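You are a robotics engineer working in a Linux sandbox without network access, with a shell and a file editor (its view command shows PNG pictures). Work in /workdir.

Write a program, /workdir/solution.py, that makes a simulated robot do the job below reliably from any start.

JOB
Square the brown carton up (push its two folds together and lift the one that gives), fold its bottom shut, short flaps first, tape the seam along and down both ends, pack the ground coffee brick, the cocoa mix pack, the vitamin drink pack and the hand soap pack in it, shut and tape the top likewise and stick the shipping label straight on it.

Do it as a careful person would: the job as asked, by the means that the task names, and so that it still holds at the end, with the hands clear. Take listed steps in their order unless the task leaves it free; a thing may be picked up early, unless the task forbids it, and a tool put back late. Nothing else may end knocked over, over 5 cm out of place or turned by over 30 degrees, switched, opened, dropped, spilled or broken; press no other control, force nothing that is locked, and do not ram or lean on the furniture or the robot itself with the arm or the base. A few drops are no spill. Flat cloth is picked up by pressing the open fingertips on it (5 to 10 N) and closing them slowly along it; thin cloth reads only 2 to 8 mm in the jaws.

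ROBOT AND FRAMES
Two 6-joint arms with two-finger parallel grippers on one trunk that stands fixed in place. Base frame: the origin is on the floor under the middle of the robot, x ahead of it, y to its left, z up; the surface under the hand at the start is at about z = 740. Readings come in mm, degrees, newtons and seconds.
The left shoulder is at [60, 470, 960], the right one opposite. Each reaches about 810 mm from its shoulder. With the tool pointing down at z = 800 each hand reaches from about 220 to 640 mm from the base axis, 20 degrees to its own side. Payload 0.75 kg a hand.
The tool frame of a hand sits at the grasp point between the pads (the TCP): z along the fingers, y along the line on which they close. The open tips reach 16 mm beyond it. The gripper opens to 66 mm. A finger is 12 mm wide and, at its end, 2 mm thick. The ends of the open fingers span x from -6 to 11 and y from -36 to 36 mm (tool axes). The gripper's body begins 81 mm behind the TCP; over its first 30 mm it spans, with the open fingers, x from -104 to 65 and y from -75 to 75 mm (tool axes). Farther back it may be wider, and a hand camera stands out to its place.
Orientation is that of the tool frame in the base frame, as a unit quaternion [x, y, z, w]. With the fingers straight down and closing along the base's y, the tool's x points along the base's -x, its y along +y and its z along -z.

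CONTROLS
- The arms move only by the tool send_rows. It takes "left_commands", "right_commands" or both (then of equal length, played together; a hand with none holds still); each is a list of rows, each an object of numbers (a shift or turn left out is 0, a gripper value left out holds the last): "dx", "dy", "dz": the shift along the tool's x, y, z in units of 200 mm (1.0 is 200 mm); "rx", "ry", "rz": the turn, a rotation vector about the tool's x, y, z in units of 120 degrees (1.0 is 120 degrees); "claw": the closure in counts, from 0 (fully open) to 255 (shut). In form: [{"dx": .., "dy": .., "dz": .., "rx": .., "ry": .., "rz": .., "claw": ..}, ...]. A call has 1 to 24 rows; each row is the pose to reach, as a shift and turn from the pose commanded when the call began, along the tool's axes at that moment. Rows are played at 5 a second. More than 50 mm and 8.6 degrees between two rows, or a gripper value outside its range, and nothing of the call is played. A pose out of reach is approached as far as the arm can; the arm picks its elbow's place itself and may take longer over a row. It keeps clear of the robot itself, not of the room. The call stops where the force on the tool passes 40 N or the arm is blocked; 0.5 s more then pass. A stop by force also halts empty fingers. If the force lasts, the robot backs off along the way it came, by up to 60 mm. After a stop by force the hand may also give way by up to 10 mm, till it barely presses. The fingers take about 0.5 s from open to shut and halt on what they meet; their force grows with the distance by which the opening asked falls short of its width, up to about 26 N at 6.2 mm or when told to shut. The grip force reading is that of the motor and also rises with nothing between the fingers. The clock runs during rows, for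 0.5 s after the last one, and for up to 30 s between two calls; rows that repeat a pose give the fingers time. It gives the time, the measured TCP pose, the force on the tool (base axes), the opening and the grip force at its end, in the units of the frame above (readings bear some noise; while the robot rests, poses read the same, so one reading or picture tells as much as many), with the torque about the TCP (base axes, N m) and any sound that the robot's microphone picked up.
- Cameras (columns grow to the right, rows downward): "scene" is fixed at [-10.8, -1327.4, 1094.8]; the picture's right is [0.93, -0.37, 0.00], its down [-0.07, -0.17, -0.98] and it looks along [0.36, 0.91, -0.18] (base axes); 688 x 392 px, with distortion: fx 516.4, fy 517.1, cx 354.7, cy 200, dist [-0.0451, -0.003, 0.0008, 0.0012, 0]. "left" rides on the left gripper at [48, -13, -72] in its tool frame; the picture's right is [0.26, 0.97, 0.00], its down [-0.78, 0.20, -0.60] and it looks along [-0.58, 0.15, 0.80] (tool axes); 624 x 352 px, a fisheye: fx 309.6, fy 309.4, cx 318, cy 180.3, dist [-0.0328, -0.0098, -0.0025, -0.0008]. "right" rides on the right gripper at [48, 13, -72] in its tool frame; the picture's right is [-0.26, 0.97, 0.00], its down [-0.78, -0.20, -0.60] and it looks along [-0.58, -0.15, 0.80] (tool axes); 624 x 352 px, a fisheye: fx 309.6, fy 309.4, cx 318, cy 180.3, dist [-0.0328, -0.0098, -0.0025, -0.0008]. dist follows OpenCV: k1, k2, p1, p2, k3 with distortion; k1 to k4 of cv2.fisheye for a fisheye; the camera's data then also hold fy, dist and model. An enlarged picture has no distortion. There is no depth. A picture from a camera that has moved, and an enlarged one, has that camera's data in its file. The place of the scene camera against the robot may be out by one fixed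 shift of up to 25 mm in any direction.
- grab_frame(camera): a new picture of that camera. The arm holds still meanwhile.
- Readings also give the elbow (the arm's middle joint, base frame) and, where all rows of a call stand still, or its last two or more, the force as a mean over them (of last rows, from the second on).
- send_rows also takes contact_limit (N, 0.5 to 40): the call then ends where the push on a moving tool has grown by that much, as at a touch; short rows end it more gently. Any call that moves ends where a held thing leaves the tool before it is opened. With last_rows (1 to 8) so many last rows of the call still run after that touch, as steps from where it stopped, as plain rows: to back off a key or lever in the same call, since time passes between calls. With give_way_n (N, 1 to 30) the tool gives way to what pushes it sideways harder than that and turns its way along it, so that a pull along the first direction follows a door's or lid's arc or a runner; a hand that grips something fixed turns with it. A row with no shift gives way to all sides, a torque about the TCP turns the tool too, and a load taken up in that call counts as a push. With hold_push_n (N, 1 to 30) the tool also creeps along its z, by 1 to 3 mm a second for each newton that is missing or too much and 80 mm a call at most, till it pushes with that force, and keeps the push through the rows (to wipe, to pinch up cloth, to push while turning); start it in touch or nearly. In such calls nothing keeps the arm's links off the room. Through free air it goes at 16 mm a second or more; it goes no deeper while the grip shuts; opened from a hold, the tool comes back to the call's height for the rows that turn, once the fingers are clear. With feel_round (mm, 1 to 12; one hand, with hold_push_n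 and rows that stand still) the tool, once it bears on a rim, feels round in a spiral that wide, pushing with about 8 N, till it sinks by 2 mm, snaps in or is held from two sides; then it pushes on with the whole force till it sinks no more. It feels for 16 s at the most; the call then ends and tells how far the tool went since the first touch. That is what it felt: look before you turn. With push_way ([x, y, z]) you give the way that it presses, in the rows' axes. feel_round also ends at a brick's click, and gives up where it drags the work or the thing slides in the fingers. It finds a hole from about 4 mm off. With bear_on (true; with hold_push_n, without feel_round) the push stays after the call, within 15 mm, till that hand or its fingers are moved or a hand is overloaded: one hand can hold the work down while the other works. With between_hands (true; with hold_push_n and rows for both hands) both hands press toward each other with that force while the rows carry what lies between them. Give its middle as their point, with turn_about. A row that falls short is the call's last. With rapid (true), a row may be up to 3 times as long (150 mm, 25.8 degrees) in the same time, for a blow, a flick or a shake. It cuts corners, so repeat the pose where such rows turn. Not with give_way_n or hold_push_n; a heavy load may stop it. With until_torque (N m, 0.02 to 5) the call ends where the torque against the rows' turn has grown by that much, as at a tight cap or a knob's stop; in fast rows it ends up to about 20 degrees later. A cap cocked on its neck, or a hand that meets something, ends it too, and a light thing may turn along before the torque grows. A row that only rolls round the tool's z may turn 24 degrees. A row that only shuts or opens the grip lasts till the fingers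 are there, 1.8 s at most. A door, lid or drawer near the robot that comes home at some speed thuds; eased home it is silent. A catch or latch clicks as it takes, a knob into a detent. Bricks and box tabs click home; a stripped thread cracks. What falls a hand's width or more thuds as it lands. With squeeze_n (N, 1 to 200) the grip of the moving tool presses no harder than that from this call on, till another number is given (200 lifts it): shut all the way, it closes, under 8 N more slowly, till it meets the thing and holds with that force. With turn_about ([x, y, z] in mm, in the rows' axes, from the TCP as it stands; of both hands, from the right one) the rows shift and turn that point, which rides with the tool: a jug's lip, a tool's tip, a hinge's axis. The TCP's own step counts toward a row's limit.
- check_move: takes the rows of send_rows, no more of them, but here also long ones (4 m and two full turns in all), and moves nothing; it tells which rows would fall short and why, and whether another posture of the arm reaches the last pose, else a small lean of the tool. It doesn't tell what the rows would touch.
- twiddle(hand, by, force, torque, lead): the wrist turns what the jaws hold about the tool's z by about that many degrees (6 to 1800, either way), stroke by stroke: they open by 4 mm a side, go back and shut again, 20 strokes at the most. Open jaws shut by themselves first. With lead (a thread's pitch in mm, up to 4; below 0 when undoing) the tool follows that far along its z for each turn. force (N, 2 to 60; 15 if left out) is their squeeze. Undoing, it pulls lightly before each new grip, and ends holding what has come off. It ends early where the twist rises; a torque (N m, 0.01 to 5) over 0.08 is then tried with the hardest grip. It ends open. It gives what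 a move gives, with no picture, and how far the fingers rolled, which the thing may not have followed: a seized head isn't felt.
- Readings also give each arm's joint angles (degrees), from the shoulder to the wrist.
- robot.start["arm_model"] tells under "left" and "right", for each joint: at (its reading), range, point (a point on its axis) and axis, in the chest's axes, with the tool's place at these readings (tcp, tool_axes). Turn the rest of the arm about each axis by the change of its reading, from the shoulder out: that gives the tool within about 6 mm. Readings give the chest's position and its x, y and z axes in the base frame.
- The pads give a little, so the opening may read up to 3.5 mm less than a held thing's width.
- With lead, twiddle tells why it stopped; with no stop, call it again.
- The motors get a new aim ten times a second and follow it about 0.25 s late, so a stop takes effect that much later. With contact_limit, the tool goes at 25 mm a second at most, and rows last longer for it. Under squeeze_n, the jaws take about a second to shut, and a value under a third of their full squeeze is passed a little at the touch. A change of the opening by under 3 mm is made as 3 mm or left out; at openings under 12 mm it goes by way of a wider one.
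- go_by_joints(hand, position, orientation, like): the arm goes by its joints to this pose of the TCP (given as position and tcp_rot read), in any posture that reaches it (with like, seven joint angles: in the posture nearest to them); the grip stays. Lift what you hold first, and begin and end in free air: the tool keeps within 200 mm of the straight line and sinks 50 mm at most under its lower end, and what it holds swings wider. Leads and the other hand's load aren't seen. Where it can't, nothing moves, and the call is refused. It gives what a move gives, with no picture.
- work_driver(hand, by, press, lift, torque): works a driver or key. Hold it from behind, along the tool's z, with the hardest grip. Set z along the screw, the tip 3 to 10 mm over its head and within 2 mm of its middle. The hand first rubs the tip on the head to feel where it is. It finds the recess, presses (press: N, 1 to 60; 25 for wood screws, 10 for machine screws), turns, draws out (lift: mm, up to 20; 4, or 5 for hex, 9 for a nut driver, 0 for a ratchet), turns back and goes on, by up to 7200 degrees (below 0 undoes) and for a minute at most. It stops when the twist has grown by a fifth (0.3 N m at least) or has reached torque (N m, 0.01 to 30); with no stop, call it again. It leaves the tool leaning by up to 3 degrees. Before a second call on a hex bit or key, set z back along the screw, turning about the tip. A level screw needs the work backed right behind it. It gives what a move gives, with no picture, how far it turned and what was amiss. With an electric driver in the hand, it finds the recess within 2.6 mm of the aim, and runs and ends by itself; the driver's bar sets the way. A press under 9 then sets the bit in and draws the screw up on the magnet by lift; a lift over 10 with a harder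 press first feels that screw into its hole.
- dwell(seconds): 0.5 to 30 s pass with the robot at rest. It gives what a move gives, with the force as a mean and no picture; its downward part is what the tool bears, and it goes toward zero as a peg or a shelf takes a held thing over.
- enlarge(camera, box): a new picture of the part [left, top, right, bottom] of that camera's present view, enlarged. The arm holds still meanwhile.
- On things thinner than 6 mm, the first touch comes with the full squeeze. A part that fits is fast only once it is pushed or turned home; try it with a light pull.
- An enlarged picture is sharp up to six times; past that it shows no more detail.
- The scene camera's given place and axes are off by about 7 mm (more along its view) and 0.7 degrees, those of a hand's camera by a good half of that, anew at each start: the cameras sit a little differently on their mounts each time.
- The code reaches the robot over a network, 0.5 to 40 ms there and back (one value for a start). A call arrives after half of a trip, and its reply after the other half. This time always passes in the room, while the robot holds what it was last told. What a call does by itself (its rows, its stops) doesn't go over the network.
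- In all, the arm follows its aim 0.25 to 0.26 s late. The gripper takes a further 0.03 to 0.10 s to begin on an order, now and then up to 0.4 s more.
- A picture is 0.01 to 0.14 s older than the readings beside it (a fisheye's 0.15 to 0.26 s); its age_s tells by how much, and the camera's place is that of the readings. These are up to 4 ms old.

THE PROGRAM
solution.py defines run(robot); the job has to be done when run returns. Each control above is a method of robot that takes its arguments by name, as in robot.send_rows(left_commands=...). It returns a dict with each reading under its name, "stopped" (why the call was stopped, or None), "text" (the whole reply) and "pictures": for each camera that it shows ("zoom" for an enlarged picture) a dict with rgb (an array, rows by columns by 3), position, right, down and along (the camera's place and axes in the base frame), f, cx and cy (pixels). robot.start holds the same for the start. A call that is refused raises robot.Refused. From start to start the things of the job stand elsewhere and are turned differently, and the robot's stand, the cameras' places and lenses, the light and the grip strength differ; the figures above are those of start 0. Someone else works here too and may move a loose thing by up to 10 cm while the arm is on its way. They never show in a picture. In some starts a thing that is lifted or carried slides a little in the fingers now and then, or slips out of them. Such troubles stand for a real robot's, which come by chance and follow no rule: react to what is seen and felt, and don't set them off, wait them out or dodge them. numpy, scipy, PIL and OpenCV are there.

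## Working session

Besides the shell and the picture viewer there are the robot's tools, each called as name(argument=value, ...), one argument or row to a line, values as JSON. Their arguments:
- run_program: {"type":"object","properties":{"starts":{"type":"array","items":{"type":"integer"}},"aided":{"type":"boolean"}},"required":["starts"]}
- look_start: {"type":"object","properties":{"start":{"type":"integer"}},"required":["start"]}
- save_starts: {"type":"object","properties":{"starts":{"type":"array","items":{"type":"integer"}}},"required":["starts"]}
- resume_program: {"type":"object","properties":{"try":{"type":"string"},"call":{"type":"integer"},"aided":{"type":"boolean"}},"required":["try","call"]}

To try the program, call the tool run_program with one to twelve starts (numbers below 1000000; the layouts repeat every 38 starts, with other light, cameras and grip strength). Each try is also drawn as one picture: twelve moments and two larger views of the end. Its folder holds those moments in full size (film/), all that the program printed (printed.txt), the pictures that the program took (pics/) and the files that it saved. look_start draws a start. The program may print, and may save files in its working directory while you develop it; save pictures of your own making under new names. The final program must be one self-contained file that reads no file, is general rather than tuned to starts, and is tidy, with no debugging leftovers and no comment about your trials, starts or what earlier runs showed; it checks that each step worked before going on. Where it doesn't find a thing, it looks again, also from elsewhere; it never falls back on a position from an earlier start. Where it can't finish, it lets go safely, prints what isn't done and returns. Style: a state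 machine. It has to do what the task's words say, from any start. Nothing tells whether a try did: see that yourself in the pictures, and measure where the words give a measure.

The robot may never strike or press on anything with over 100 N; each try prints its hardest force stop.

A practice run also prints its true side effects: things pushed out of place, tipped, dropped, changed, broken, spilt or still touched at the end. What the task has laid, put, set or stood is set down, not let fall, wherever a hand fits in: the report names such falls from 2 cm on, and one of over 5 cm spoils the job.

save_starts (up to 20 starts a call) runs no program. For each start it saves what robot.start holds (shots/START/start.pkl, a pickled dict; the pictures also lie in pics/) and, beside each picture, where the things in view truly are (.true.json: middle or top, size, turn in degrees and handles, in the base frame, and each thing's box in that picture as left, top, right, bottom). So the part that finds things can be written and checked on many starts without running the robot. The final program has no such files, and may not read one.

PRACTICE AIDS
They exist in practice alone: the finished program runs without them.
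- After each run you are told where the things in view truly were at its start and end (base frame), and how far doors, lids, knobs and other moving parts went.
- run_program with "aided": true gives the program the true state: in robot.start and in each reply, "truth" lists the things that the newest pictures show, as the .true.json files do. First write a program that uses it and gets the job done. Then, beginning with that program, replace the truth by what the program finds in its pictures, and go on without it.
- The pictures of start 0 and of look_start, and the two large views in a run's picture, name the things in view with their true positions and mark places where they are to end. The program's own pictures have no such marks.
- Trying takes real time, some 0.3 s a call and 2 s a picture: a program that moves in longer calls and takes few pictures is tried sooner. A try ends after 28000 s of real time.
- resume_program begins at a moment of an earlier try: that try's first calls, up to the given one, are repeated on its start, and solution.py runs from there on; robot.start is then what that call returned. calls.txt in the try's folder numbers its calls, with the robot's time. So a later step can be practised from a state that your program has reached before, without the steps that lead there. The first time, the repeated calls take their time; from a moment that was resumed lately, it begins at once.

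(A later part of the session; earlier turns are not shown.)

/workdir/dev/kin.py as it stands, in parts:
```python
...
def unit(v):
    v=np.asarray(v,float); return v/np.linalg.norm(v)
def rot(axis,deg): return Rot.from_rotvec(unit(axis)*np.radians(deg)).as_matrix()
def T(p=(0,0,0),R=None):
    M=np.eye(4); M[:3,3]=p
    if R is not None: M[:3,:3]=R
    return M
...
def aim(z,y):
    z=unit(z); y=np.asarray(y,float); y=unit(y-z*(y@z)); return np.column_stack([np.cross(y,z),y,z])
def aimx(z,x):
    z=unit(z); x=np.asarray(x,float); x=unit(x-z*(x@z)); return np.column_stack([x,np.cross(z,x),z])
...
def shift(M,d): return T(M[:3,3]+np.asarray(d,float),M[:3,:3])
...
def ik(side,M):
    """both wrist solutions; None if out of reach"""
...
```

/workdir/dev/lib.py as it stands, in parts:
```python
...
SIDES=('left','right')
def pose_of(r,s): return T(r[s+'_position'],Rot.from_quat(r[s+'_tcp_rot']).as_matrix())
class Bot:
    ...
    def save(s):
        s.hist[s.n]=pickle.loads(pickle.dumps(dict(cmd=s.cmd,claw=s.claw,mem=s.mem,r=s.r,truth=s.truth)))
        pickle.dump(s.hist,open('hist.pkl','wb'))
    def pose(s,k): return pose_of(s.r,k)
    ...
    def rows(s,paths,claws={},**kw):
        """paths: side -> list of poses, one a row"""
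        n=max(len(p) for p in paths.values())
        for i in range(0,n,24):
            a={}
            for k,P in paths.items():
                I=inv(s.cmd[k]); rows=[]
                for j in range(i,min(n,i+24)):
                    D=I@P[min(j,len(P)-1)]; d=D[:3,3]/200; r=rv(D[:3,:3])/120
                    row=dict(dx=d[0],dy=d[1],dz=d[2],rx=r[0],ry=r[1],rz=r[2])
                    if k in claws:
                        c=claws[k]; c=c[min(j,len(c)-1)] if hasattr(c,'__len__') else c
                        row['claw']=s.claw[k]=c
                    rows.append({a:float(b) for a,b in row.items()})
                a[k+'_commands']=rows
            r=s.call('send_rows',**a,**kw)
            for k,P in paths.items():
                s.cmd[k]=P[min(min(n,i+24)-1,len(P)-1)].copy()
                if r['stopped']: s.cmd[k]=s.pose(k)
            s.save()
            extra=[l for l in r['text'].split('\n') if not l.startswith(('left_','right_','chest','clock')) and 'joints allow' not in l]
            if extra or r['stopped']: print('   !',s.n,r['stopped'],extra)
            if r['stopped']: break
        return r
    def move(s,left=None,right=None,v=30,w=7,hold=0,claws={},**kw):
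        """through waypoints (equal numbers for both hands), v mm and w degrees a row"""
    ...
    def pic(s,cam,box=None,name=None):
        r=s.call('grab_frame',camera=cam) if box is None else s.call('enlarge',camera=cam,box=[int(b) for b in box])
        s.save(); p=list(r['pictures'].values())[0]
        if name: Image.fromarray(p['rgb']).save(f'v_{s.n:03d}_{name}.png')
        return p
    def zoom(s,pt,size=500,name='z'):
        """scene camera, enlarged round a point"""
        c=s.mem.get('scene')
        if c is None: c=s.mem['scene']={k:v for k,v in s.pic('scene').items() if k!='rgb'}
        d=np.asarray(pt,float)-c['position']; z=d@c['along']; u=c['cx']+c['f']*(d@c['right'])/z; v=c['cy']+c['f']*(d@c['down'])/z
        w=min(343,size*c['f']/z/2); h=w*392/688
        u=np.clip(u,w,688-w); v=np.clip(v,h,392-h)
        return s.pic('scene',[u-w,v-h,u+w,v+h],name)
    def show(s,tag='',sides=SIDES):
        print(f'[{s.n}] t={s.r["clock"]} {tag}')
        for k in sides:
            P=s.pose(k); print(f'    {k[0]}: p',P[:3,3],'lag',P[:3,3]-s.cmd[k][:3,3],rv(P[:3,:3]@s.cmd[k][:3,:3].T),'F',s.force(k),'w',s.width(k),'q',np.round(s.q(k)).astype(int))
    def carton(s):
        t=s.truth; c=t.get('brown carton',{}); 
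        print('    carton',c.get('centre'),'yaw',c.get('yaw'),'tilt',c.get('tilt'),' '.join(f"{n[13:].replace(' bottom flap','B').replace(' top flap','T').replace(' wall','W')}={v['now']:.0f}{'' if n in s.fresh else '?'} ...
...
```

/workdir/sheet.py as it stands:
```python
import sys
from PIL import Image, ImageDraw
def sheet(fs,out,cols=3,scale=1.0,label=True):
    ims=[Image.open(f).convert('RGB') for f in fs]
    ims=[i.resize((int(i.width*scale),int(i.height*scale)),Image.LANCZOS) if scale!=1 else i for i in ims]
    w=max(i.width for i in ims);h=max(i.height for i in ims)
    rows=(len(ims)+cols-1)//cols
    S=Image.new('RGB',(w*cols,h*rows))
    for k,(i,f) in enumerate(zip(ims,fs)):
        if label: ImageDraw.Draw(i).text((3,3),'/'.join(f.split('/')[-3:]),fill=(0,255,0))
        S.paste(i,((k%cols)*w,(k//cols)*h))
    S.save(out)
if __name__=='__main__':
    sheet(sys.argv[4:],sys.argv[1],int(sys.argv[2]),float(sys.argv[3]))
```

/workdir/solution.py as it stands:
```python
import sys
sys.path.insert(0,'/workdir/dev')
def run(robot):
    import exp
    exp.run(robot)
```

run_program(
  starts=[18],
  aided=true,
)

```text
start 18: the program ran to its end; ended at 16 s after 17 calls; force stops 0; side effects: none; picture: runs/004_start18/film.png
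truly, at the start (base frame, mm): brown carton middle [420.0, -135.0, 742.0], turned -90.0 degrees; ground coffee brick middle [335.0, 60.0, 760.0], turned 0.0 degrees; brown carton inside top [375.0, -135.0, 818.0], turned -90.0 degrees; cocoa mix pack middle [321.0, 220.0, 758.0], turned 137.0 degrees; vitamin drink pack middle [428.0, 107.0, 755.0], turned -84.0 degrees; hand soap pack middle [451.0, 198.0, 755.0], turned 174.0 degrees; shipping label middle [545.0, 100.0, 815.0], turned -90.0 degrees; brown carton front bottom flap middle [331.0, -135.0, 742.0], turned to 0.0 degrees (shut 90.0, open 0.0); brown carton left bottom flap middle [335.0, -100.0, 748.0], turned to 0.0 degrees (shut 90.0, open 0.0); label feeder middle [571.0, 100.0, 777.0], turned -90.0 degrees; brown carton left wall middle [420.0, -100.0, 748.0], turned to 2.0 degrees (shut 90.0, open 0.0); brown carton back bottom flap middle [331.0, -285.0, 751.0], turned to 0.0 degrees (shut 90.0, open 0.0); brown carton back wall middle [420.0, -285.0, 751.0], turned to 178.0 degrees (shut 90.0, open 0.0); brown carton right bottom flap middle [335.0, -320.0, 744.0], turned to -0.0 degrees (shut 90.0, open 0.0); brown carton left top flap middle [505.0, -100.0, 748.0], turned to 0.0 degrees (shut 90.0, open 0.0); brown carton front top flap middle [509.0, -135.0, 742.0], turned to 0.0 degrees (shut 90.0, open 0.0)
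truly, at the end (base frame, mm): brown carton middle [420.0, -135.0, 742.0], turned -90.0 degrees; ground coffee brick middle [335.0, 60.0, 760.0], turned 0.0 degrees; brown carton inside top [375.0, -135.0, 818.0], turned -90.0 degrees; cocoa mix pack middle [321.0, 220.0, 758.0], turned 137.0 degrees; vitamin drink pack middle [428.0, 107.0, 755.0], turned -84.0 degrees; hand soap pack middle [451.0, 198.0, 755.0], turned 174.0 degrees; shipping label middle [545.0, 100.0, 815.0], turned -90.0 degrees; red tape gun middle [439.0, -526.0, 769.0], turned 10.0 degrees; brown carton right top flap middle [505.0, -320.0, 744.0], turned to -0.0 degrees (shut 90.0, open 0.0); label feeder middle [571.0, 100.0, 777.0], turned -90.0 degrees; brown carton right wall middle [420.0, -320.0, 744.0], turned to 2.0 degrees (shut 90.0, open 0.0); brown carton back top flap middle [509.0, -285.0, 751.0], turned to 0.0 degrees (shut 90.0, open 0.0); brown carton back wall middle [420.0, -285.0, 751.0], turned to 178.0 degrees (shut 90.0, open 0.0); brown carton right bottom flap middle [335.0, -320.0, 744.0], turned to -0.0 degrees (shut 90.0, open 0.0); brown carton back bottom flap middle [331.0, -285.0, 751.0], turned to 0.0 degrees (shut 90.0, open 0.0); brown carton left wall middle [420.0, -100.0, 748.0], turned to 2.0 degrees (shut 90.0, open 0.0)
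truly, parts that move: brown carton front bottom flap turns from 90 (shut) to 0 (open) degrees: 0 at the start, 0 to 0 on the way, 0 at the end; brown carton left bottom flap turns from 90 (shut) to 0 (open) degrees: 0 at the start, 0 to 0 on the way, 0 at the end; brown carton left wall turns from 90 (shut) to 0 (open) degrees: 2 at the start, 2 to 2 on the way, 2 at the end; brown carton back bottom flap turns from 90 (shut) to 0 (open) degrees: 0 at the start, 0 to 0 on the way, 0 at the end; brown carton back wall turns from 90 (shut) to 0 (open) degrees: 178 at the start, 178 to 178 on the way, 178 at the end; brown carton right bottom flap turns from 90 (shut) to 0 (open) degrees: -0 at the start, -0 to -0 on the way, -0 at the end; brown carton left top flap turns from 90 (shut) to 0 (open) degrees: 0 at the start, 0 to 0 on the way, 0 at the end; brown carton front top flap turns from 90 (shut) to 0 (open) degrees: 0 at the start, 0 to 0 on the way, 0 at the end
    red tape gun  {'centre': [439.0, -526.0, 769.0], 'size': [307.0, 125.0, 58.0], 'yaw': 10.0, 'tilt': 0, 'foot_top_z': [740.0, 798.0], 'handles': [[350.0, -559.0, 769.0]]}
[array([ -6.5,  32. ,  73.6,  -4.1, 111. , -21.1]), array([  -6.5,   32. ,   73.6,  175.9, -111. ,  158.9])]
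[3] t=5.0 view
    r: p [ 433.3 -524.7  941.4] lag [-2.3  1.9 -0.2] [ 0.9 -0.5 -0.7] F [-5.1  0.7 -0.8] w 65.9 q [ -7  31  75  -3 110 -21]
[array([ -3.6,  60.2,  38.5,  -2.4, 118. , -18.4]), array([  -3.6,   60.2,   38.5,  177.6, -118. ,  161.6])]
[6] t=7.1 view
    r: p [ 525.  -506.9  851.8] lag [-0.6 -0.3  0.2] [ 0.8 -0.3  0.1] F [-9.3  0.2 -0.8] w 65.9 q [ -4  60  40  -2 117 -19]
[array([ -9.8,  19.1, 102.3,   7. ,  58.1, -27.8]), array([  -9.8,   19.1,  102.3, -173. ,  -58.1,  152.2])]
[9] t=9.4 view
    r: p [ 470.4 -516.2  859.4] lag [-0.4  3.3 -9.4] [0.7 1.7 0.1] F [ 4.1 -0.8 -1.1] w 65.9 q [-10  21 101   8  59 -28]
[array([ 15.4,  61.9,  41. , -32.2, 118.4,   8.4]), array([  15.4,   61.9,   41. ,  147.8, -118.4, -171.6])]
[12] t=12.3 view
    r: p [ 528.9 -436.2  858.7] lag [1.  1.7 0.9] [ 1.4 -0.3  0.2] F [-8.3 -2.5 -0.1] w 65.9 q [ 15  62  41 -31 118   8]
[]
   ! 15 None ['right hand out of reach, approached as far as the arm can: row 12 (row 12: joint 2, 5 at its end (1 is at the shoulder); short by 6.0 mm and 3.0 degrees)']
[15] t=15.8 view
    r: p [ 527.6 -573.9  850.3] lag [-0.3 20.9 -6.8] [-9.2  0.4 -0. ] F [ 5.  -1.7  0. ] w 65.9 q [-20  69  25  23 126 -37]
```

```bash
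cd /workdir && python3 sheet.py pics/s.png 3 1 runs/004_start18/v_*gun.png runs/004_start18/v_*005_gunz.png
```

```text
(no output)
```

View /workdir/pics/s.png

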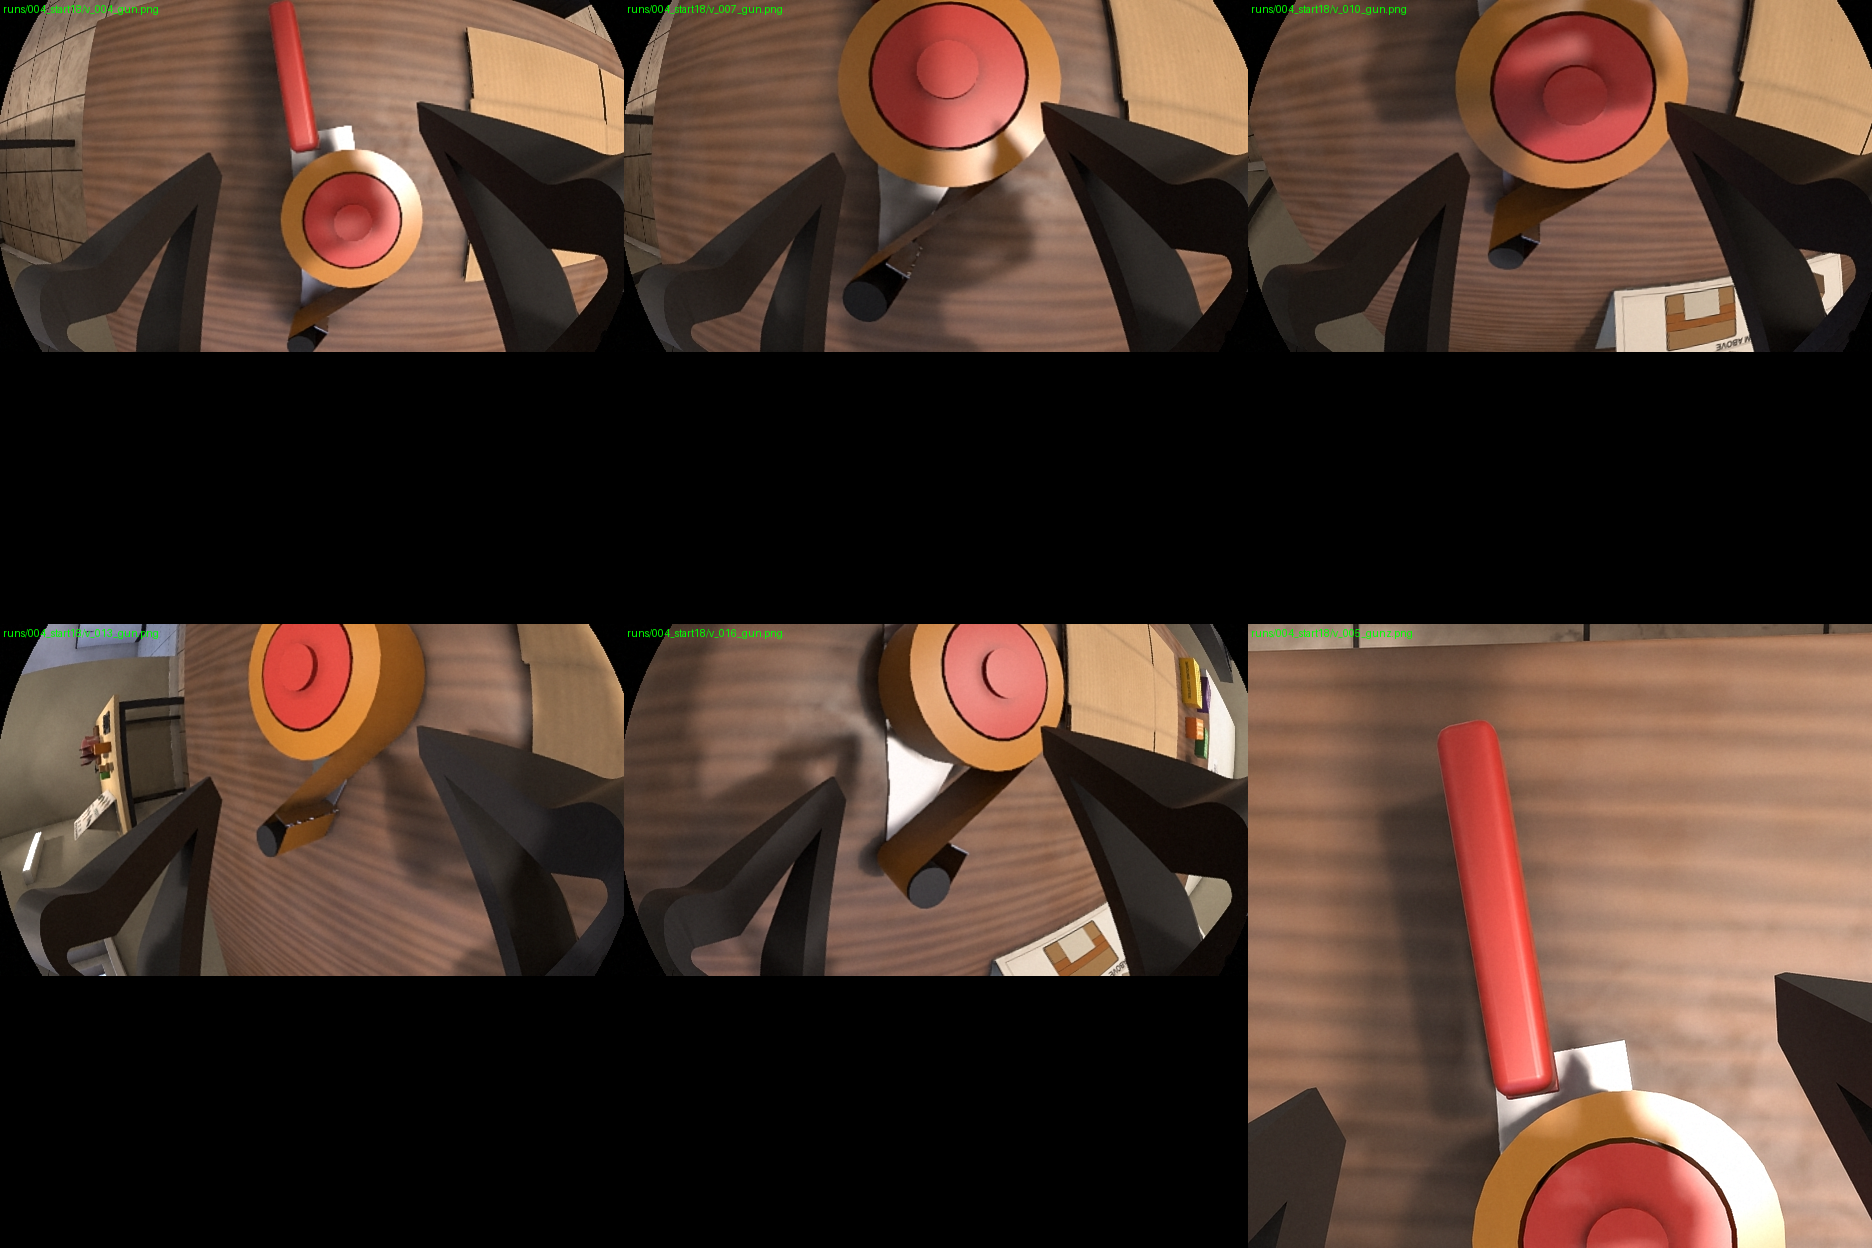

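```bash
cd /workdir && cat > dev/cam.py <<'E'
import numpy as np, cv2, json
from PIL import Image
def load(f):
    p=json.load(open(f.replace('.png','.json'))); p={k:(np.array(v) if isinstance(v,list) else v) for k,v in p.items()}
    p['rgb']=np.array(Image.open(f).convert('RGB')); return p
def camR(p):
    R=np.column_stack([p['right'],p['down'],p['along']]); u,_,v=np.linalg.svd(R); return u@v
def project(p,P):
    c=(np.asarray(P,float)-p['position'])@camR(p); x,y,z=c[...,0],c[...,1],c[...,2]
    m=p.get('model'); d=p.get('dist')
    if m=='fisheye':
        r=np.hypot(x,y)+1e-9; t=np.arctan2(r,z); t2=t*t
        s=t*(1+t2*(d[0]+t2*(d[1]+t2*(d[2]+t2*d[3]))))/r; s=np.where(t>1.45,1e3,s); a,b=x*s,y*s
    else:
        z=np.maximum(z,1e-3); a,b=x/z,y/z
        if m=='radial':
            r2=np.minimum(a*a+b*b,1.5); k=1+r2*(d[0]+r2*(d[1]+r2*d[4]))
            a,b=a*k+2*d[2]*a*b+d[3]*(r2+2*a*a),b*k+d[2]*(r2+2*b*b)+2*d[3]*a*b
    return np.stack([p['cx']+p['f']*a,p['cy']+p.get('fy',p['f'])*b],-1)
def ray(p,uv):
    uv=np.asarray(uv,float); a=(uv[...,0]-p['cx'])/p['f']; b=(uv[...,1]-p['cy'])/p.get('fy',p['f']); m=p.get('model'); d=p.get('dist')
    if m=='fisheye':
        r=np.hypot(a,b)+1e-9; t=r.copy()
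        for i in range(12):
            t2=t*t; t=r/(1+t2*(d[0]+t2*(d[1]+t2*(d[2]+t2*d[3]))))
        v=np.stack([a/r*np.sin(t),b/r*np.sin(t),np.cos(t)],-1)
    else:
        if m=='radial':
            a0,b0=a,b
            for i in range(8):
                r2=a*a+b*b; k=1+r2*(d[0]+r2*(d[1]+r2*d[4]))
                a,b=(a0-2*d[2]*a*b-d[3]*(r2+2*a*a))/k,(b0-d[2]*(r2+2*b*b)-2*d[3]*a*b)/k
        v=np.stack([a,b,np.ones_like(a)],-1); v=v/np.linalg.norm(v,axis=-1,keepdims=True)
    return v@camR(p).T
def hit(p,uv,z):
    r=ray(p,uv); return p['position']+r*((z-p['position'][2])/r[...,2])[...,None]
def ortho(p,o,u,v,w,h,res=1.0,grid=0):
    """picture of the plane through o; u to the right, v down; w,h in mm, centred"""
    a=(np.arange(int(w/res))*res-w/2); b=(np.arange(int(h/res))*res-h/2)
    P=np.asarray(o,float)+a[None,:,None]*np.asarray(u,float)+b[:,None,None]*np.asarray(v,float)
    m=project(p,P).astype(np.float32); im=cv2.remap(p['rgb'],m[...,0],m[...,1],cv2.INTER_CUBIC)
    if grid:
        for g in np.arange(-1000,1000,grid):
            x=int((g+w/2)/res); y=int((g+h/2)/res); c=(0,255,255) if g==0 else (0,160,0)
            if 0<=x<im.shape[1]: im[::3,x]=c; cv2.putText(im,str(g),(x+1,10),0,0.35,(255,255,255))
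            if 0<=y<im.shape[0]: im[y,::3]=c; cv2.putText(im,str(g),(1,y-1),0,0.35,(255,255,255))
    return im
E
cd dev && ls ../runs/004_start18/pics/*.png && python3 - <<'E'
from cam import *
from kin import *
u=rot(Z,10)@X; v=-(rot(Z,10)@Y)
import glob
fs=sorted(glob.glob('../runs/004_start18/pics/*right.png'))
ims=[ortho(load(f),[439,-526,794],u,v,360,160,0.33,20) for f in fs[2:4]]
Image.fromarray(np.vstack(ims)).save('../pics/s.png')
E
```

```text
../runs/004_start18/pics/000_left.png
../runs/004_start18/pics/000_right.png
../runs/004_start18/pics/000_scene.png
../runs/004_start18/pics/002_right.png
../runs/004_start18/pics/005_right.png
../runs/004_start18/pics/006_zoom.png
../runs/004_start18/pics/008_right.png
../runs/004_start18/pics/009_zoom.png
../runs/004_start18/pics/011_right.png
../runs/004_start18/pics/012_zoom.png
../runs/004_start18/pics/015_right.png
../runs/004_start18/pics/016_zoom.png
../runs/004_start18/pics/018_right.png
../runs/004_start18/pics/019_zoom.png
```

View /workdir/pics/s.png

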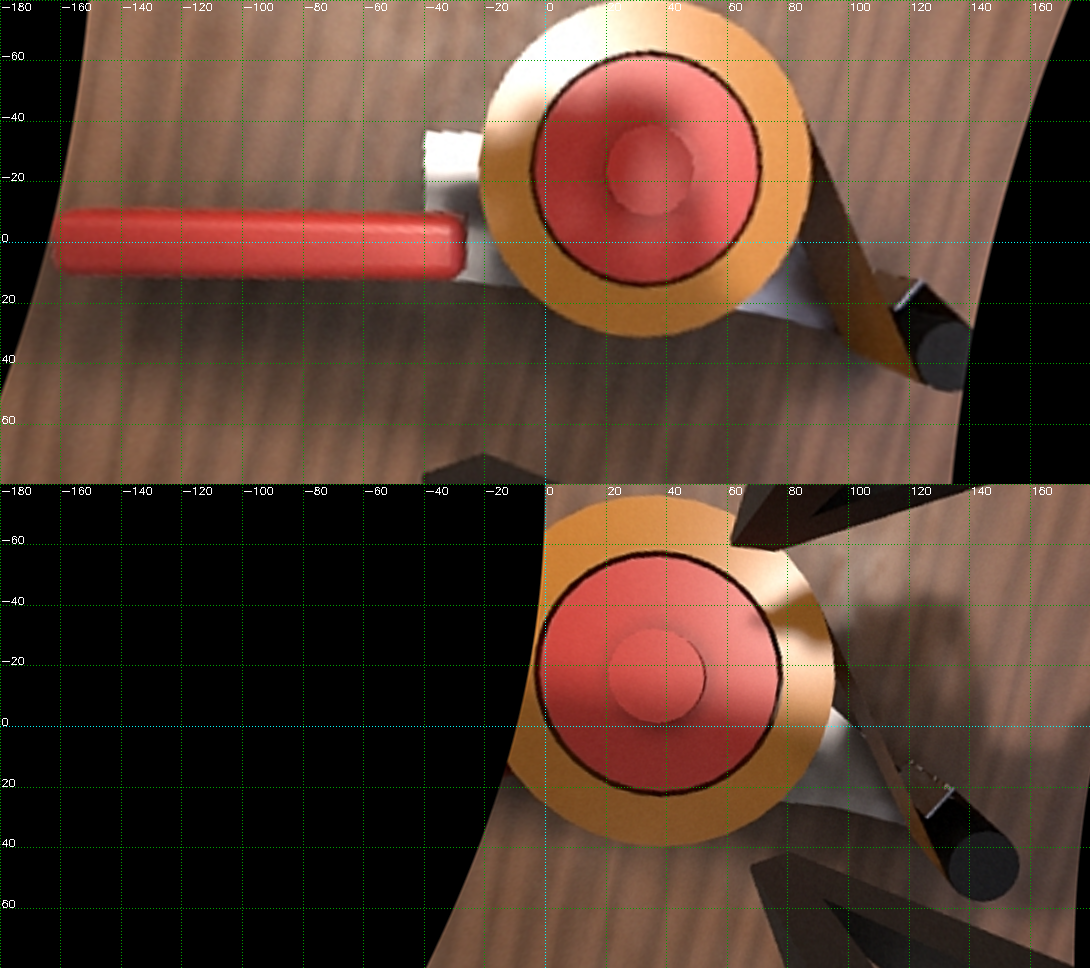

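```bash
cd /workdir && cat > dev/exp.py <<'E'
from lib import *
def run(robot):
    b=Bot(robot)
    RL=aim([0,-0.7,-0.7],X); RR=aim([0,0.35,-0.94],X)
    for R,k,p in ((RL,'left',[420,-15,745]),(RR,'right',[420,-410,755])):
        for s in (1,-1): print(k,s,ik(k,T(p,aim(R[:,2],s*X))))
    RL=aim([0,-0.7,-0.7],-X); RR=aim([0,0.35,-0.94],X)
    b.move(left=T([420,10,900],RL),right=T([420,-420,900],RR)); b.show('above')
    b.move(left=T([420,0,780],RL),right=T([420,-420,780],RR)); b.show('low')
    b.zoom([420,-210,800],700)
    for z in (770,760,755,750,745,740,735):
        b.move(left=T([420,0,z],RL),right=T([420,-420,z],RR),hold=2); b.show(f'z{z}')
    b.zoom([420,-420,760],250); b.zoom([420,-20,760],250); b.pic('left',name='l'); b.pic('right',name='r')
E
cat > sh.sh <<'E'
#!/bin/bash
# usage: sh.sh [cols] [scale] : newest run's prints + sheet of its v_ pictures
d=$(ls -d /workdir/runs/* | sort | tail -1); echo $d; cat $d/printed.txt | cut -c1-260
ls $d/v_*.png >/dev/null 2>&1 && python3 /workdir/sheet.py /workdir/pics/s.png ${1:-3} ${2:-0.8} $d/v_*.png
E
chmod +x sh.sh
```

```text
(no output)
```

run_program(
  starts=[18],
  aided=true,
)

```text
start 18: the program ran to its end; ended at 14 s after 15 calls; force stops 2, the hardest at 63 N; side effects: wj vitamins is still touched; picture: runs/005_start18/film.png
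truly, at the start (base frame, mm): brown carton middle [420.0, -135.0, 742.0], turned -90.0 degrees; ground coffee brick middle [335.0, 60.0, 760.0], turned 0.0 degrees; brown carton inside top [375.0, -135.0, 818.0], turned -90.0 degrees; cocoa mix pack middle [321.0, 220.0, 758.0], turned 137.0 degrees; vitamin drink pack middle [428.0, 107.0, 755.0], turned -84.0 degrees; hand soap pack middle [451.0, 198.0, 755.0], turned 174.0 degrees; shipping label middle [545.0, 100.0, 815.0], turned -90.0 degrees; brown carton front bottom flap middle [331.0, -135.0, 742.0], turned to 0.0 degrees (shut 90.0, open 0.0); brown carton left bottom flap middle [335.0, -100.0, 748.0], turned to 0.0 degrees (shut 90.0, open 0.0); label feeder middle [571.0, 100.0, 777.0], turned -90.0 degrees; brown carton left wall middle [420.0, -100.0, 748.0], turned to 2.0 degrees (shut 90.0, open 0.0); brown carton back bottom flap middle [331.0, -285.0, 751.0], turned to 0.0 degrees (shut 90.0, open 0.0); brown carton back wall middle [420.0, -285.0, 751.0], turned to 178.0 degrees (shut 90.0, open 0.0); brown carton right bottom flap middle [335.0, -320.0, 744.0], turned to -0.0 degrees (shut 90.0, open 0.0); brown carton left top flap middle [505.0, -100.0, 748.0], turned to 0.0 degrees (shut 90.0, open 0.0); brown carton front top flap middle [509.0, -135.0, 742.0], turned to 0.0 degrees (shut 90.0, open 0.0)
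truly, at the end (base frame, mm): brown carton middle [420.0, -135.0, 742.0], turned -90.0 degrees; ground coffee brick middle [335.0, 60.0, 760.0], turned 0.0 degrees; brown carton inside top [375.0, -135.0, 818.0], turned -90.0 degrees; cocoa mix pack middle [321.0, 220.0, 758.0], turned 137.0 degrees; vitamin drink pack middle [434.0, 100.0, 755.0], turned -83.0 degrees; shipping label middle [545.0, 100.0, 815.0], turned -90.0 degrees; brown carton left wall middle [420.0, -100.0, 748.0], turned to 2.0 degrees (shut 90.0, open 0.0); brown carton right wall middle [420.0, -320.0, 744.0], turned to 2.0 degrees (shut 90.0, open 0.0); red tape gun middle [439.0, -526.0, 769.0], turned 10.0 degrees; brown carton left top flap middle [505.0, -100.0, 748.0], turned to 0.0 degrees (shut 90.0, open 0.0); brown carton left bottom flap middle [335.0, -100.0, 748.0], turned to 0.0 degrees (shut 90.0, open 0.0); brown carton right bottom flap middle [335.0, -320.0, 744.0], turned to -0.0 degrees (shut 90.0, open 0.0); brown carton right top flap middle [505.0, -320.0, 744.0], turned to -0.0 degrees (shut 90.0, open 0.0); brown carton back wall middle [420.0, -285.0, 751.0], turned to 178.0 degrees (shut 90.0, open 0.0); brown carton front top flap middle [509.0, -135.0, 742.0], turned to 0.0 degrees (shut 90.0, open 0.0); brown carton front bottom flap middle [331.0, -135.0, 742.0], turned to 0.0 degrees (shut 90.0, open 0.0)
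truly, parts that move: brown carton front bottom flap turns from 90 (shut) to 0 (open) degrees: 0 at the start, 0 to 0 on the way, 0 at the end; brown carton left bottom flap turns from 90 (shut) to 0 (open) degrees: 0 at the start, 0 to 0 on the way, 0 at the end; brown carton left wall turns from 90 (shut) to 0 (open) degrees: 2 at the start, 2 to 2 on the way, 2 at the end; brown carton back bottom flap turns from 90 (shut) to 0 (open) degrees: 0 at the start, 0 to 0 on the way, 0 at the end; brown carton back wall turns from 90 (shut) to 0 (open) degrees: 178 at the start, 178 to 178 on the way, 178 at the end; brown carton right bottom flap turns from 90 (shut) to 0 (open) degrees: -0 at the start, -0 to -0 on the way, -0 at the end; brown carton left top flap turns from 90 (shut) to 0 (open) degrees: 0 at the start, 0 to 0 on the way, 0 at the end; brown carton front top flap turns from 90 (shut) to 0 (open) degrees: 0 at the start, 0 to 0 on the way, 0 at the end
  24 118  32  43  62]
[5] t=7.0 z770
    l: p [421.2  -0.3 777.4] lag [ 1.2 -0.3  7.4] [-0.  -0.   0.2] F [-3.8  3.6  5.1] w 65.9 q [42 48 83 68 34 79]
    r: p [ 423.8 -416.3  775.9] lag [3.8 3.7 5.9] [ 0.9 -0.6 -0.1] F [ 1.2 -0.   1.7] w 65.9 q [ -3  26 118  33  42  61]
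[6] t=8.1 z760
    l: p [423.1  -2.1 776.8] lag [ 3.1 -2.1 16.8] [-0.6 -0.1  0.7] F [-6.   6.4 15.8] w 65.9 q [42 48 83 69 34 78]
    r: p [ 423.5 -416.   766.1] lag [3.5 4.  6.1] [ 0.9 -0.6 -0. ] F [0.6 0.  1.5] w 65.9 q [ -3  28 118  34  40  60]
[7] t=9.2 z755
    l: p [425.2  -3.7 777.3] lag [ 5.2 -3.7 22.3] [-1.  -0.1  0.9] F [-7.7  8.8 21.5] w 65.9 q [42 49 82 69 34 78]
    r: p [ 423.3 -416.2  761.9] lag [3.3 3.8 6.9] [ 0.9 -0.6 -0. ] F [-0.4 -1.5  6.9] w 65.9 q [ -3  28 118  34  40  59]
[8] t=10.4 z750
    l: p [427.3  -5.  778. ] lag [ 7.3 -5.  28. ] [-1.2 -0.2  1.3] F [-8.7 10.1 25.4] w 65.9 q [42 49 82 70 34 78]
    r: p [ 423.6 -416.4  761.9] lag [ 3.6  3.6 11.9] [ 1.  -0.7  0. ] F [-7.6 -5.1 23. ] w 65.9 q [ -3  28 118  35  40  58]
[9] t=11.5 z745
    l: p [429.1  -5.9 779.4] lag [ 9.1 -5.9 34.4] [-2.  -0.3  1.7] F [-9.4 11.  28.3] w 65.9 q [42 49 82 71 34 77]
    r: p [ 423.7 -416.5  761.8] lag [ 3.7  3.5 16.8] [ 1.4 -0.8 -0.1] F [-13.8  -5.5  34.5] w 65.9 q [ -3  28 118  35  40  58]
   ! 10 stopped in row 1 (right hand): the force on the tool passed its limit at 44 N (the readings are from after the stop); the commanded pose is now the measured one ['stops so far: 1, the hardest at 44 N', 'stopped in row 1 (right hand): the force on the tool passed its limit at 44 N (the readings are from after the stop); the commanded pose is now the measured one']
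[10] t=12.2 z740
    l: p [429.8  -6.3 781.2] lag [0. 0. 0.] [0. 0. 0.] F [-1.8  2.2  8.8] w 65.9 q [42 49 82 71 34 77]
    r: p [ 423.3 -416.5  761.7] lag [0. 0. 0.] [0. 0. 0.] F [-0.6 -0.3  7.9] w 65.9 q [ -3  28 118  35  40  58]
   ! 11 stopped in row 4 (right hand): the force on the tool passed its limit at 63 N (the readings are from after the stop); the commanded pose is now the measured one ['stops so far: 2, the hardest at 63 N', 'stopped in row 4 (right hand): the force on the tool passed its limit at 63 N (the readings are from after the stop); the commanded pose is now the measured one']
[11] t=13.4 z735
    l: p [431.9  -7.9 782.8] lag [0. 0. 0.] [0. 0. 0.] F [-6.6  8.9 26.8] w 65.9 q [42 49 82 72 34 76]
    r: p [ 423.2 -416.5  761.7] lag [0. 0. 0.] [0. 0. 0.] F [-18.   -4.6  42. ] w 65.9 q [ -3  28 118  35  40  59]
```

```bash
cd /workdir && ./sh.sh
```

```text
/workdir/runs/005_start18
left 1 [array([  43.7,   53.6,   79.1,   69.7,   33. , -102.7]), array([  43.7,   53.6,   79.1, -110.3,  -33. ,   77.3])]
left -1 [array([43.7, 53.6, 79.1, 69.7, 33. , 77.3]), array([  43.7,   53.6,   79.1, -110.3,  -33. , -102.7])]
right 1 [array([ -1.6,  28.8, 118.3,  34. ,  38.6,  60.6]), array([  -1.6,   28.8,  118.3, -146. ,  -38.6, -119.4])]
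right -1 [array([  -1.6,   28.8,  118.3,   34. ,   38.6, -119.4]), array([  -1.6,   28.8,  118.3, -146. ,  -38.6,   60.6])]
[1] t=4.0 above
    l: p [422.2  10.4 908.2] lag [2.2 0.4 8.2] [ 0.1 -1.  -0.7] F [ 1.4 -0.9  2. ] w 65.9 q [41 33 83 51 43 98]
    r: p [ 421.4 -417.3  906.2] lag [1.4 2.7 6.2] [ 0.7 -0.8  0.6] F [1.6 0.5 1.7] w 65.9 q [ -3   8 113  24  62  74]
[2] t=5.6 low
    l: p [419.7   2.1 782.2] lag [-0.3  2.1  2.2] [ 0.5 -0.2 -0.4] F [-2.9  3.4  2. ] w 65.9 q [42 47 84 66 35 80]
    r: p [ 424.2 -416.3  787.3] lag [4.2 3.7 7.3] [ 0.9 -0.7  0. ] F [ 1.1 -0.5  1.7] w 65.9 q [ -3  24 118  32  43  62]
[5] t=7.0 z770
    l: p [421.2  -0.3 777.4] lag [ 1.2 -0.3  7.4] [-0.  -0.   0.2] F [-3.8  3.6  5.1] w 65.9 q [42 48 83 68 34 79]
    r: p [ 423.8 -416.3  775.9] lag [3.8 3.7 5.9] [ 0.9 -0.6 -0.1] F [ 1.2 -0.   1.7] w 65.9 q [ -3  26 118  33  42  61]
[6] t=8.1 z760
    l: p [423.1  -2.1 776.8] lag [ 3.1 -2.1 16.8] [-0.6 -0.1  0.7] F [-6.   6.4 15.8] w 65.9 q [42 48 83 69 34 78]
    r: p [ 423.5 -416.   766.1] lag [3.5 4.  6.1] [ 0.9 -0.6 -0. ] F [0.6 0.  1.5] w 65.9 q [ -3  28 118  34  40  60]
[7] t=9.2 z755
    l: p [425.2  -3.7 777.3] lag [ 5.2 -3.7 22.3] [-1.  -0.1  0.9] F [-7.7  8.8 21.5] w 65.9 q [42 49 82 69 34 78]
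    r: p [ 423.3 -416.2  761.9] lag [3.3 3.8 6.9] [ 0.9 -0.6 -0. ] F [-0.4 -1.5  6.9] w 65.9 q [ -3  28 118  34  40  59]
[8] t=10.4 z750
    l: p [427.3  -5.  778. ] lag [ 7.3 -5.  28. ] [-1.2 -0.2  1.3] F [-8.7 10.1 25.4] w 65.9 q [42 49 82 70 34 78]
    r: p [ 423.6 -416.4  761.9] lag [ 3.6  3.6 11.9] [ 1.  -0.7  0. ] F [-7.6 -5.1 23. ] w 65.9 q [ -3  28 118  35  40  58]
[9] t=11.5 z745
    l: p [429.1  -5.9 779.4] lag [ 9.1 -5.9 34.4] [-2.  -0.3  1.7] F [-9.4 11.  28.3] w 65.9 q [42 49 82 71 34 77]
    r: p [ 423.7 -416.5  761.8] lag [ 3.7  3.5 16.8] [ 1.4 -0.8 -0.1] F [-13.8  -5.5  34.5] w 65.9 q [ -3  28 118  35  40  58]
   ! 10 stopped in row 1 (right hand): the force on the tool passed its limit at 44 N (the readings are from after the stop); the commanded pose is now the measured one ['stops so far: 1, the hardest at 44 N', 'stopped in row 1 (right hand): the force on the t
[10] t=12.2 z740
    l: p [429.8  -6.3 781.2] lag [0. 0. 0.] [0. 0. 0.] F [-1.8  2.2  8.8] w 65.9 q [42 49 82 71 34 77]
    r: p [ 423.3 -416.5  761.7] lag [0. 0. 0.] [0. 0. 0.] F [-0.6 -0.3  7.9] w 65.9 q [ -3  28 118  35  40  58]
   ! 11 stopped in row 4 (right hand): the force on the tool passed its limit at 63 N (the readings are from after the stop); the commanded pose is now the measured one ['stops so far: 2, the hardest at 63 N', 'stopped in row 4 (right hand): the force on the t
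[11] t=13.4 z735
    l: p [431.9  -7.9 782.8] lag [0. 0. 0.] [0. 0. 0.] F [-6.6  8.9 26.8] w 65.9 q [42 49 82 72 34 76]
    r: p [ 423.2 -416.5  761.7] lag [0. 0. 0.] [0. 0. 0.] F [-18.   -4.6  42. ] w 65.9 q [ -3  28 118  35  40  59]
```

View /workdir/pics/s.png

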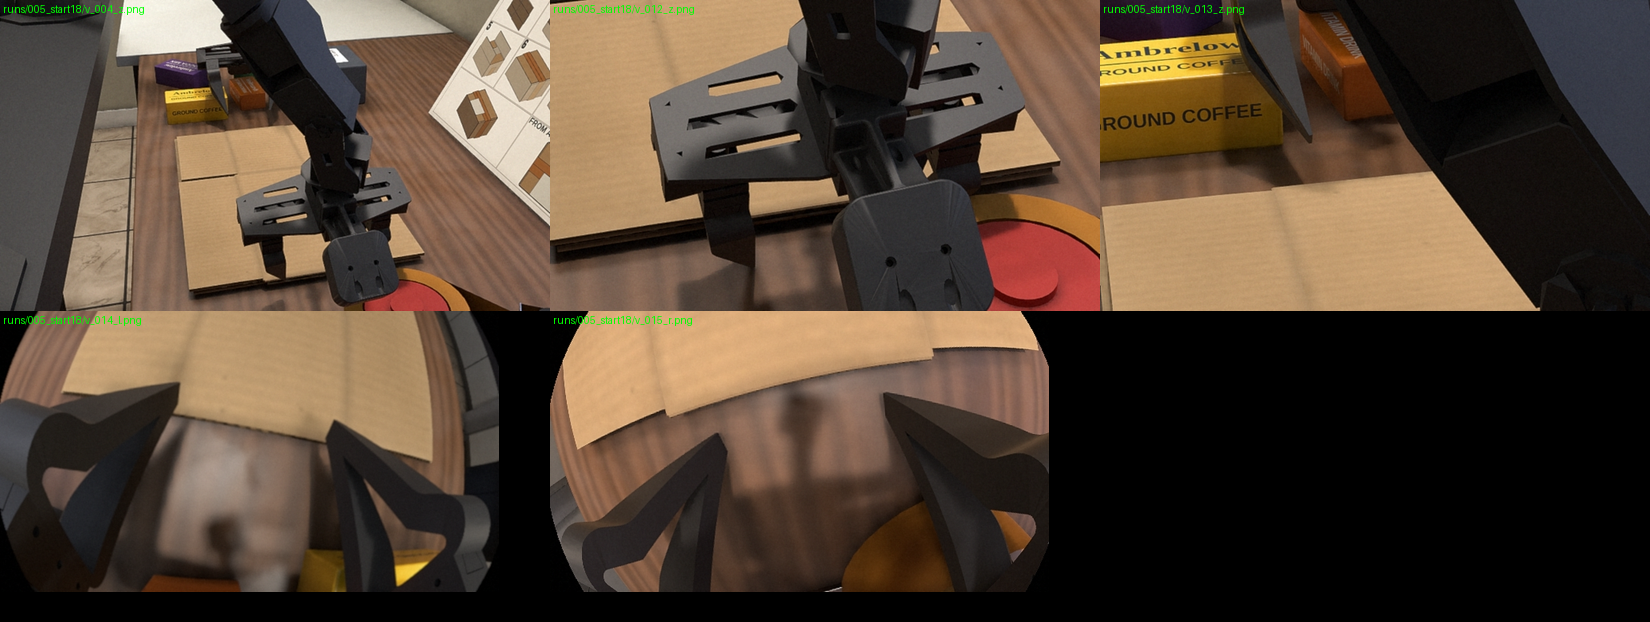

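```bash
cd /workdir
python3 - <<'E'
import re
s=open('/workdir/dev/lib.py').read()
s=s.replace("""            if extra or r['stopped']: print('   !',s.n,r['stopped'],extra)""","""            if extra: print('   !',s.n,[e[:150] for e in extra if not e.startswith('stops so far')])""")
s+='''
    def touch(s,k,d,dist,step=4,f=6):
        """step along d till the arm stops following"""
        d=unit(d); 
        r=s.move(**{k:shift(s.cmd[k],d*dist)},v=step,contact_limit=f)
        return r['stopped']
'''
open('/workdir/dev/lib.py','w').write(s)
E
cat > dev/exp.py <<'E'
from lib import *
def run(robot):
    b=Bot(robot)
    RL=aimx([0,-0.34,-0.94],-Y); RR=aimx([0,0.17,-0.98],Y)
    b.move(left=T([420,5,900],RL),right=T([420,-420,900],RR))
    b.move(left=T([420,5,775],RL),right=T([420,-420,775],RR))
    for k in SIDES:
        b.touch(k,-Z,40); b.show('touch',[k])
    L=shift(b.pose('left'),[0,0,1]); R=shift(b.pose('right'),[0,0,1])
    b.move(left=L,right=R); b.show('up')
    b.move(left=shift(L,[0,-20,0]),v=5); b.pic('scene'); b.show('left in'); b.carton()
    for i in range(1,6):
        b.move(right=shift(R,[0,6*i+6,0]),v=5,hold=2); b.show(f'in {i}'); b.carton()
    b.pic('left',name='l'); b.pic('right',name='r'); b.zoom([420,-210,800],700)
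E
```

```text
(no output)
```

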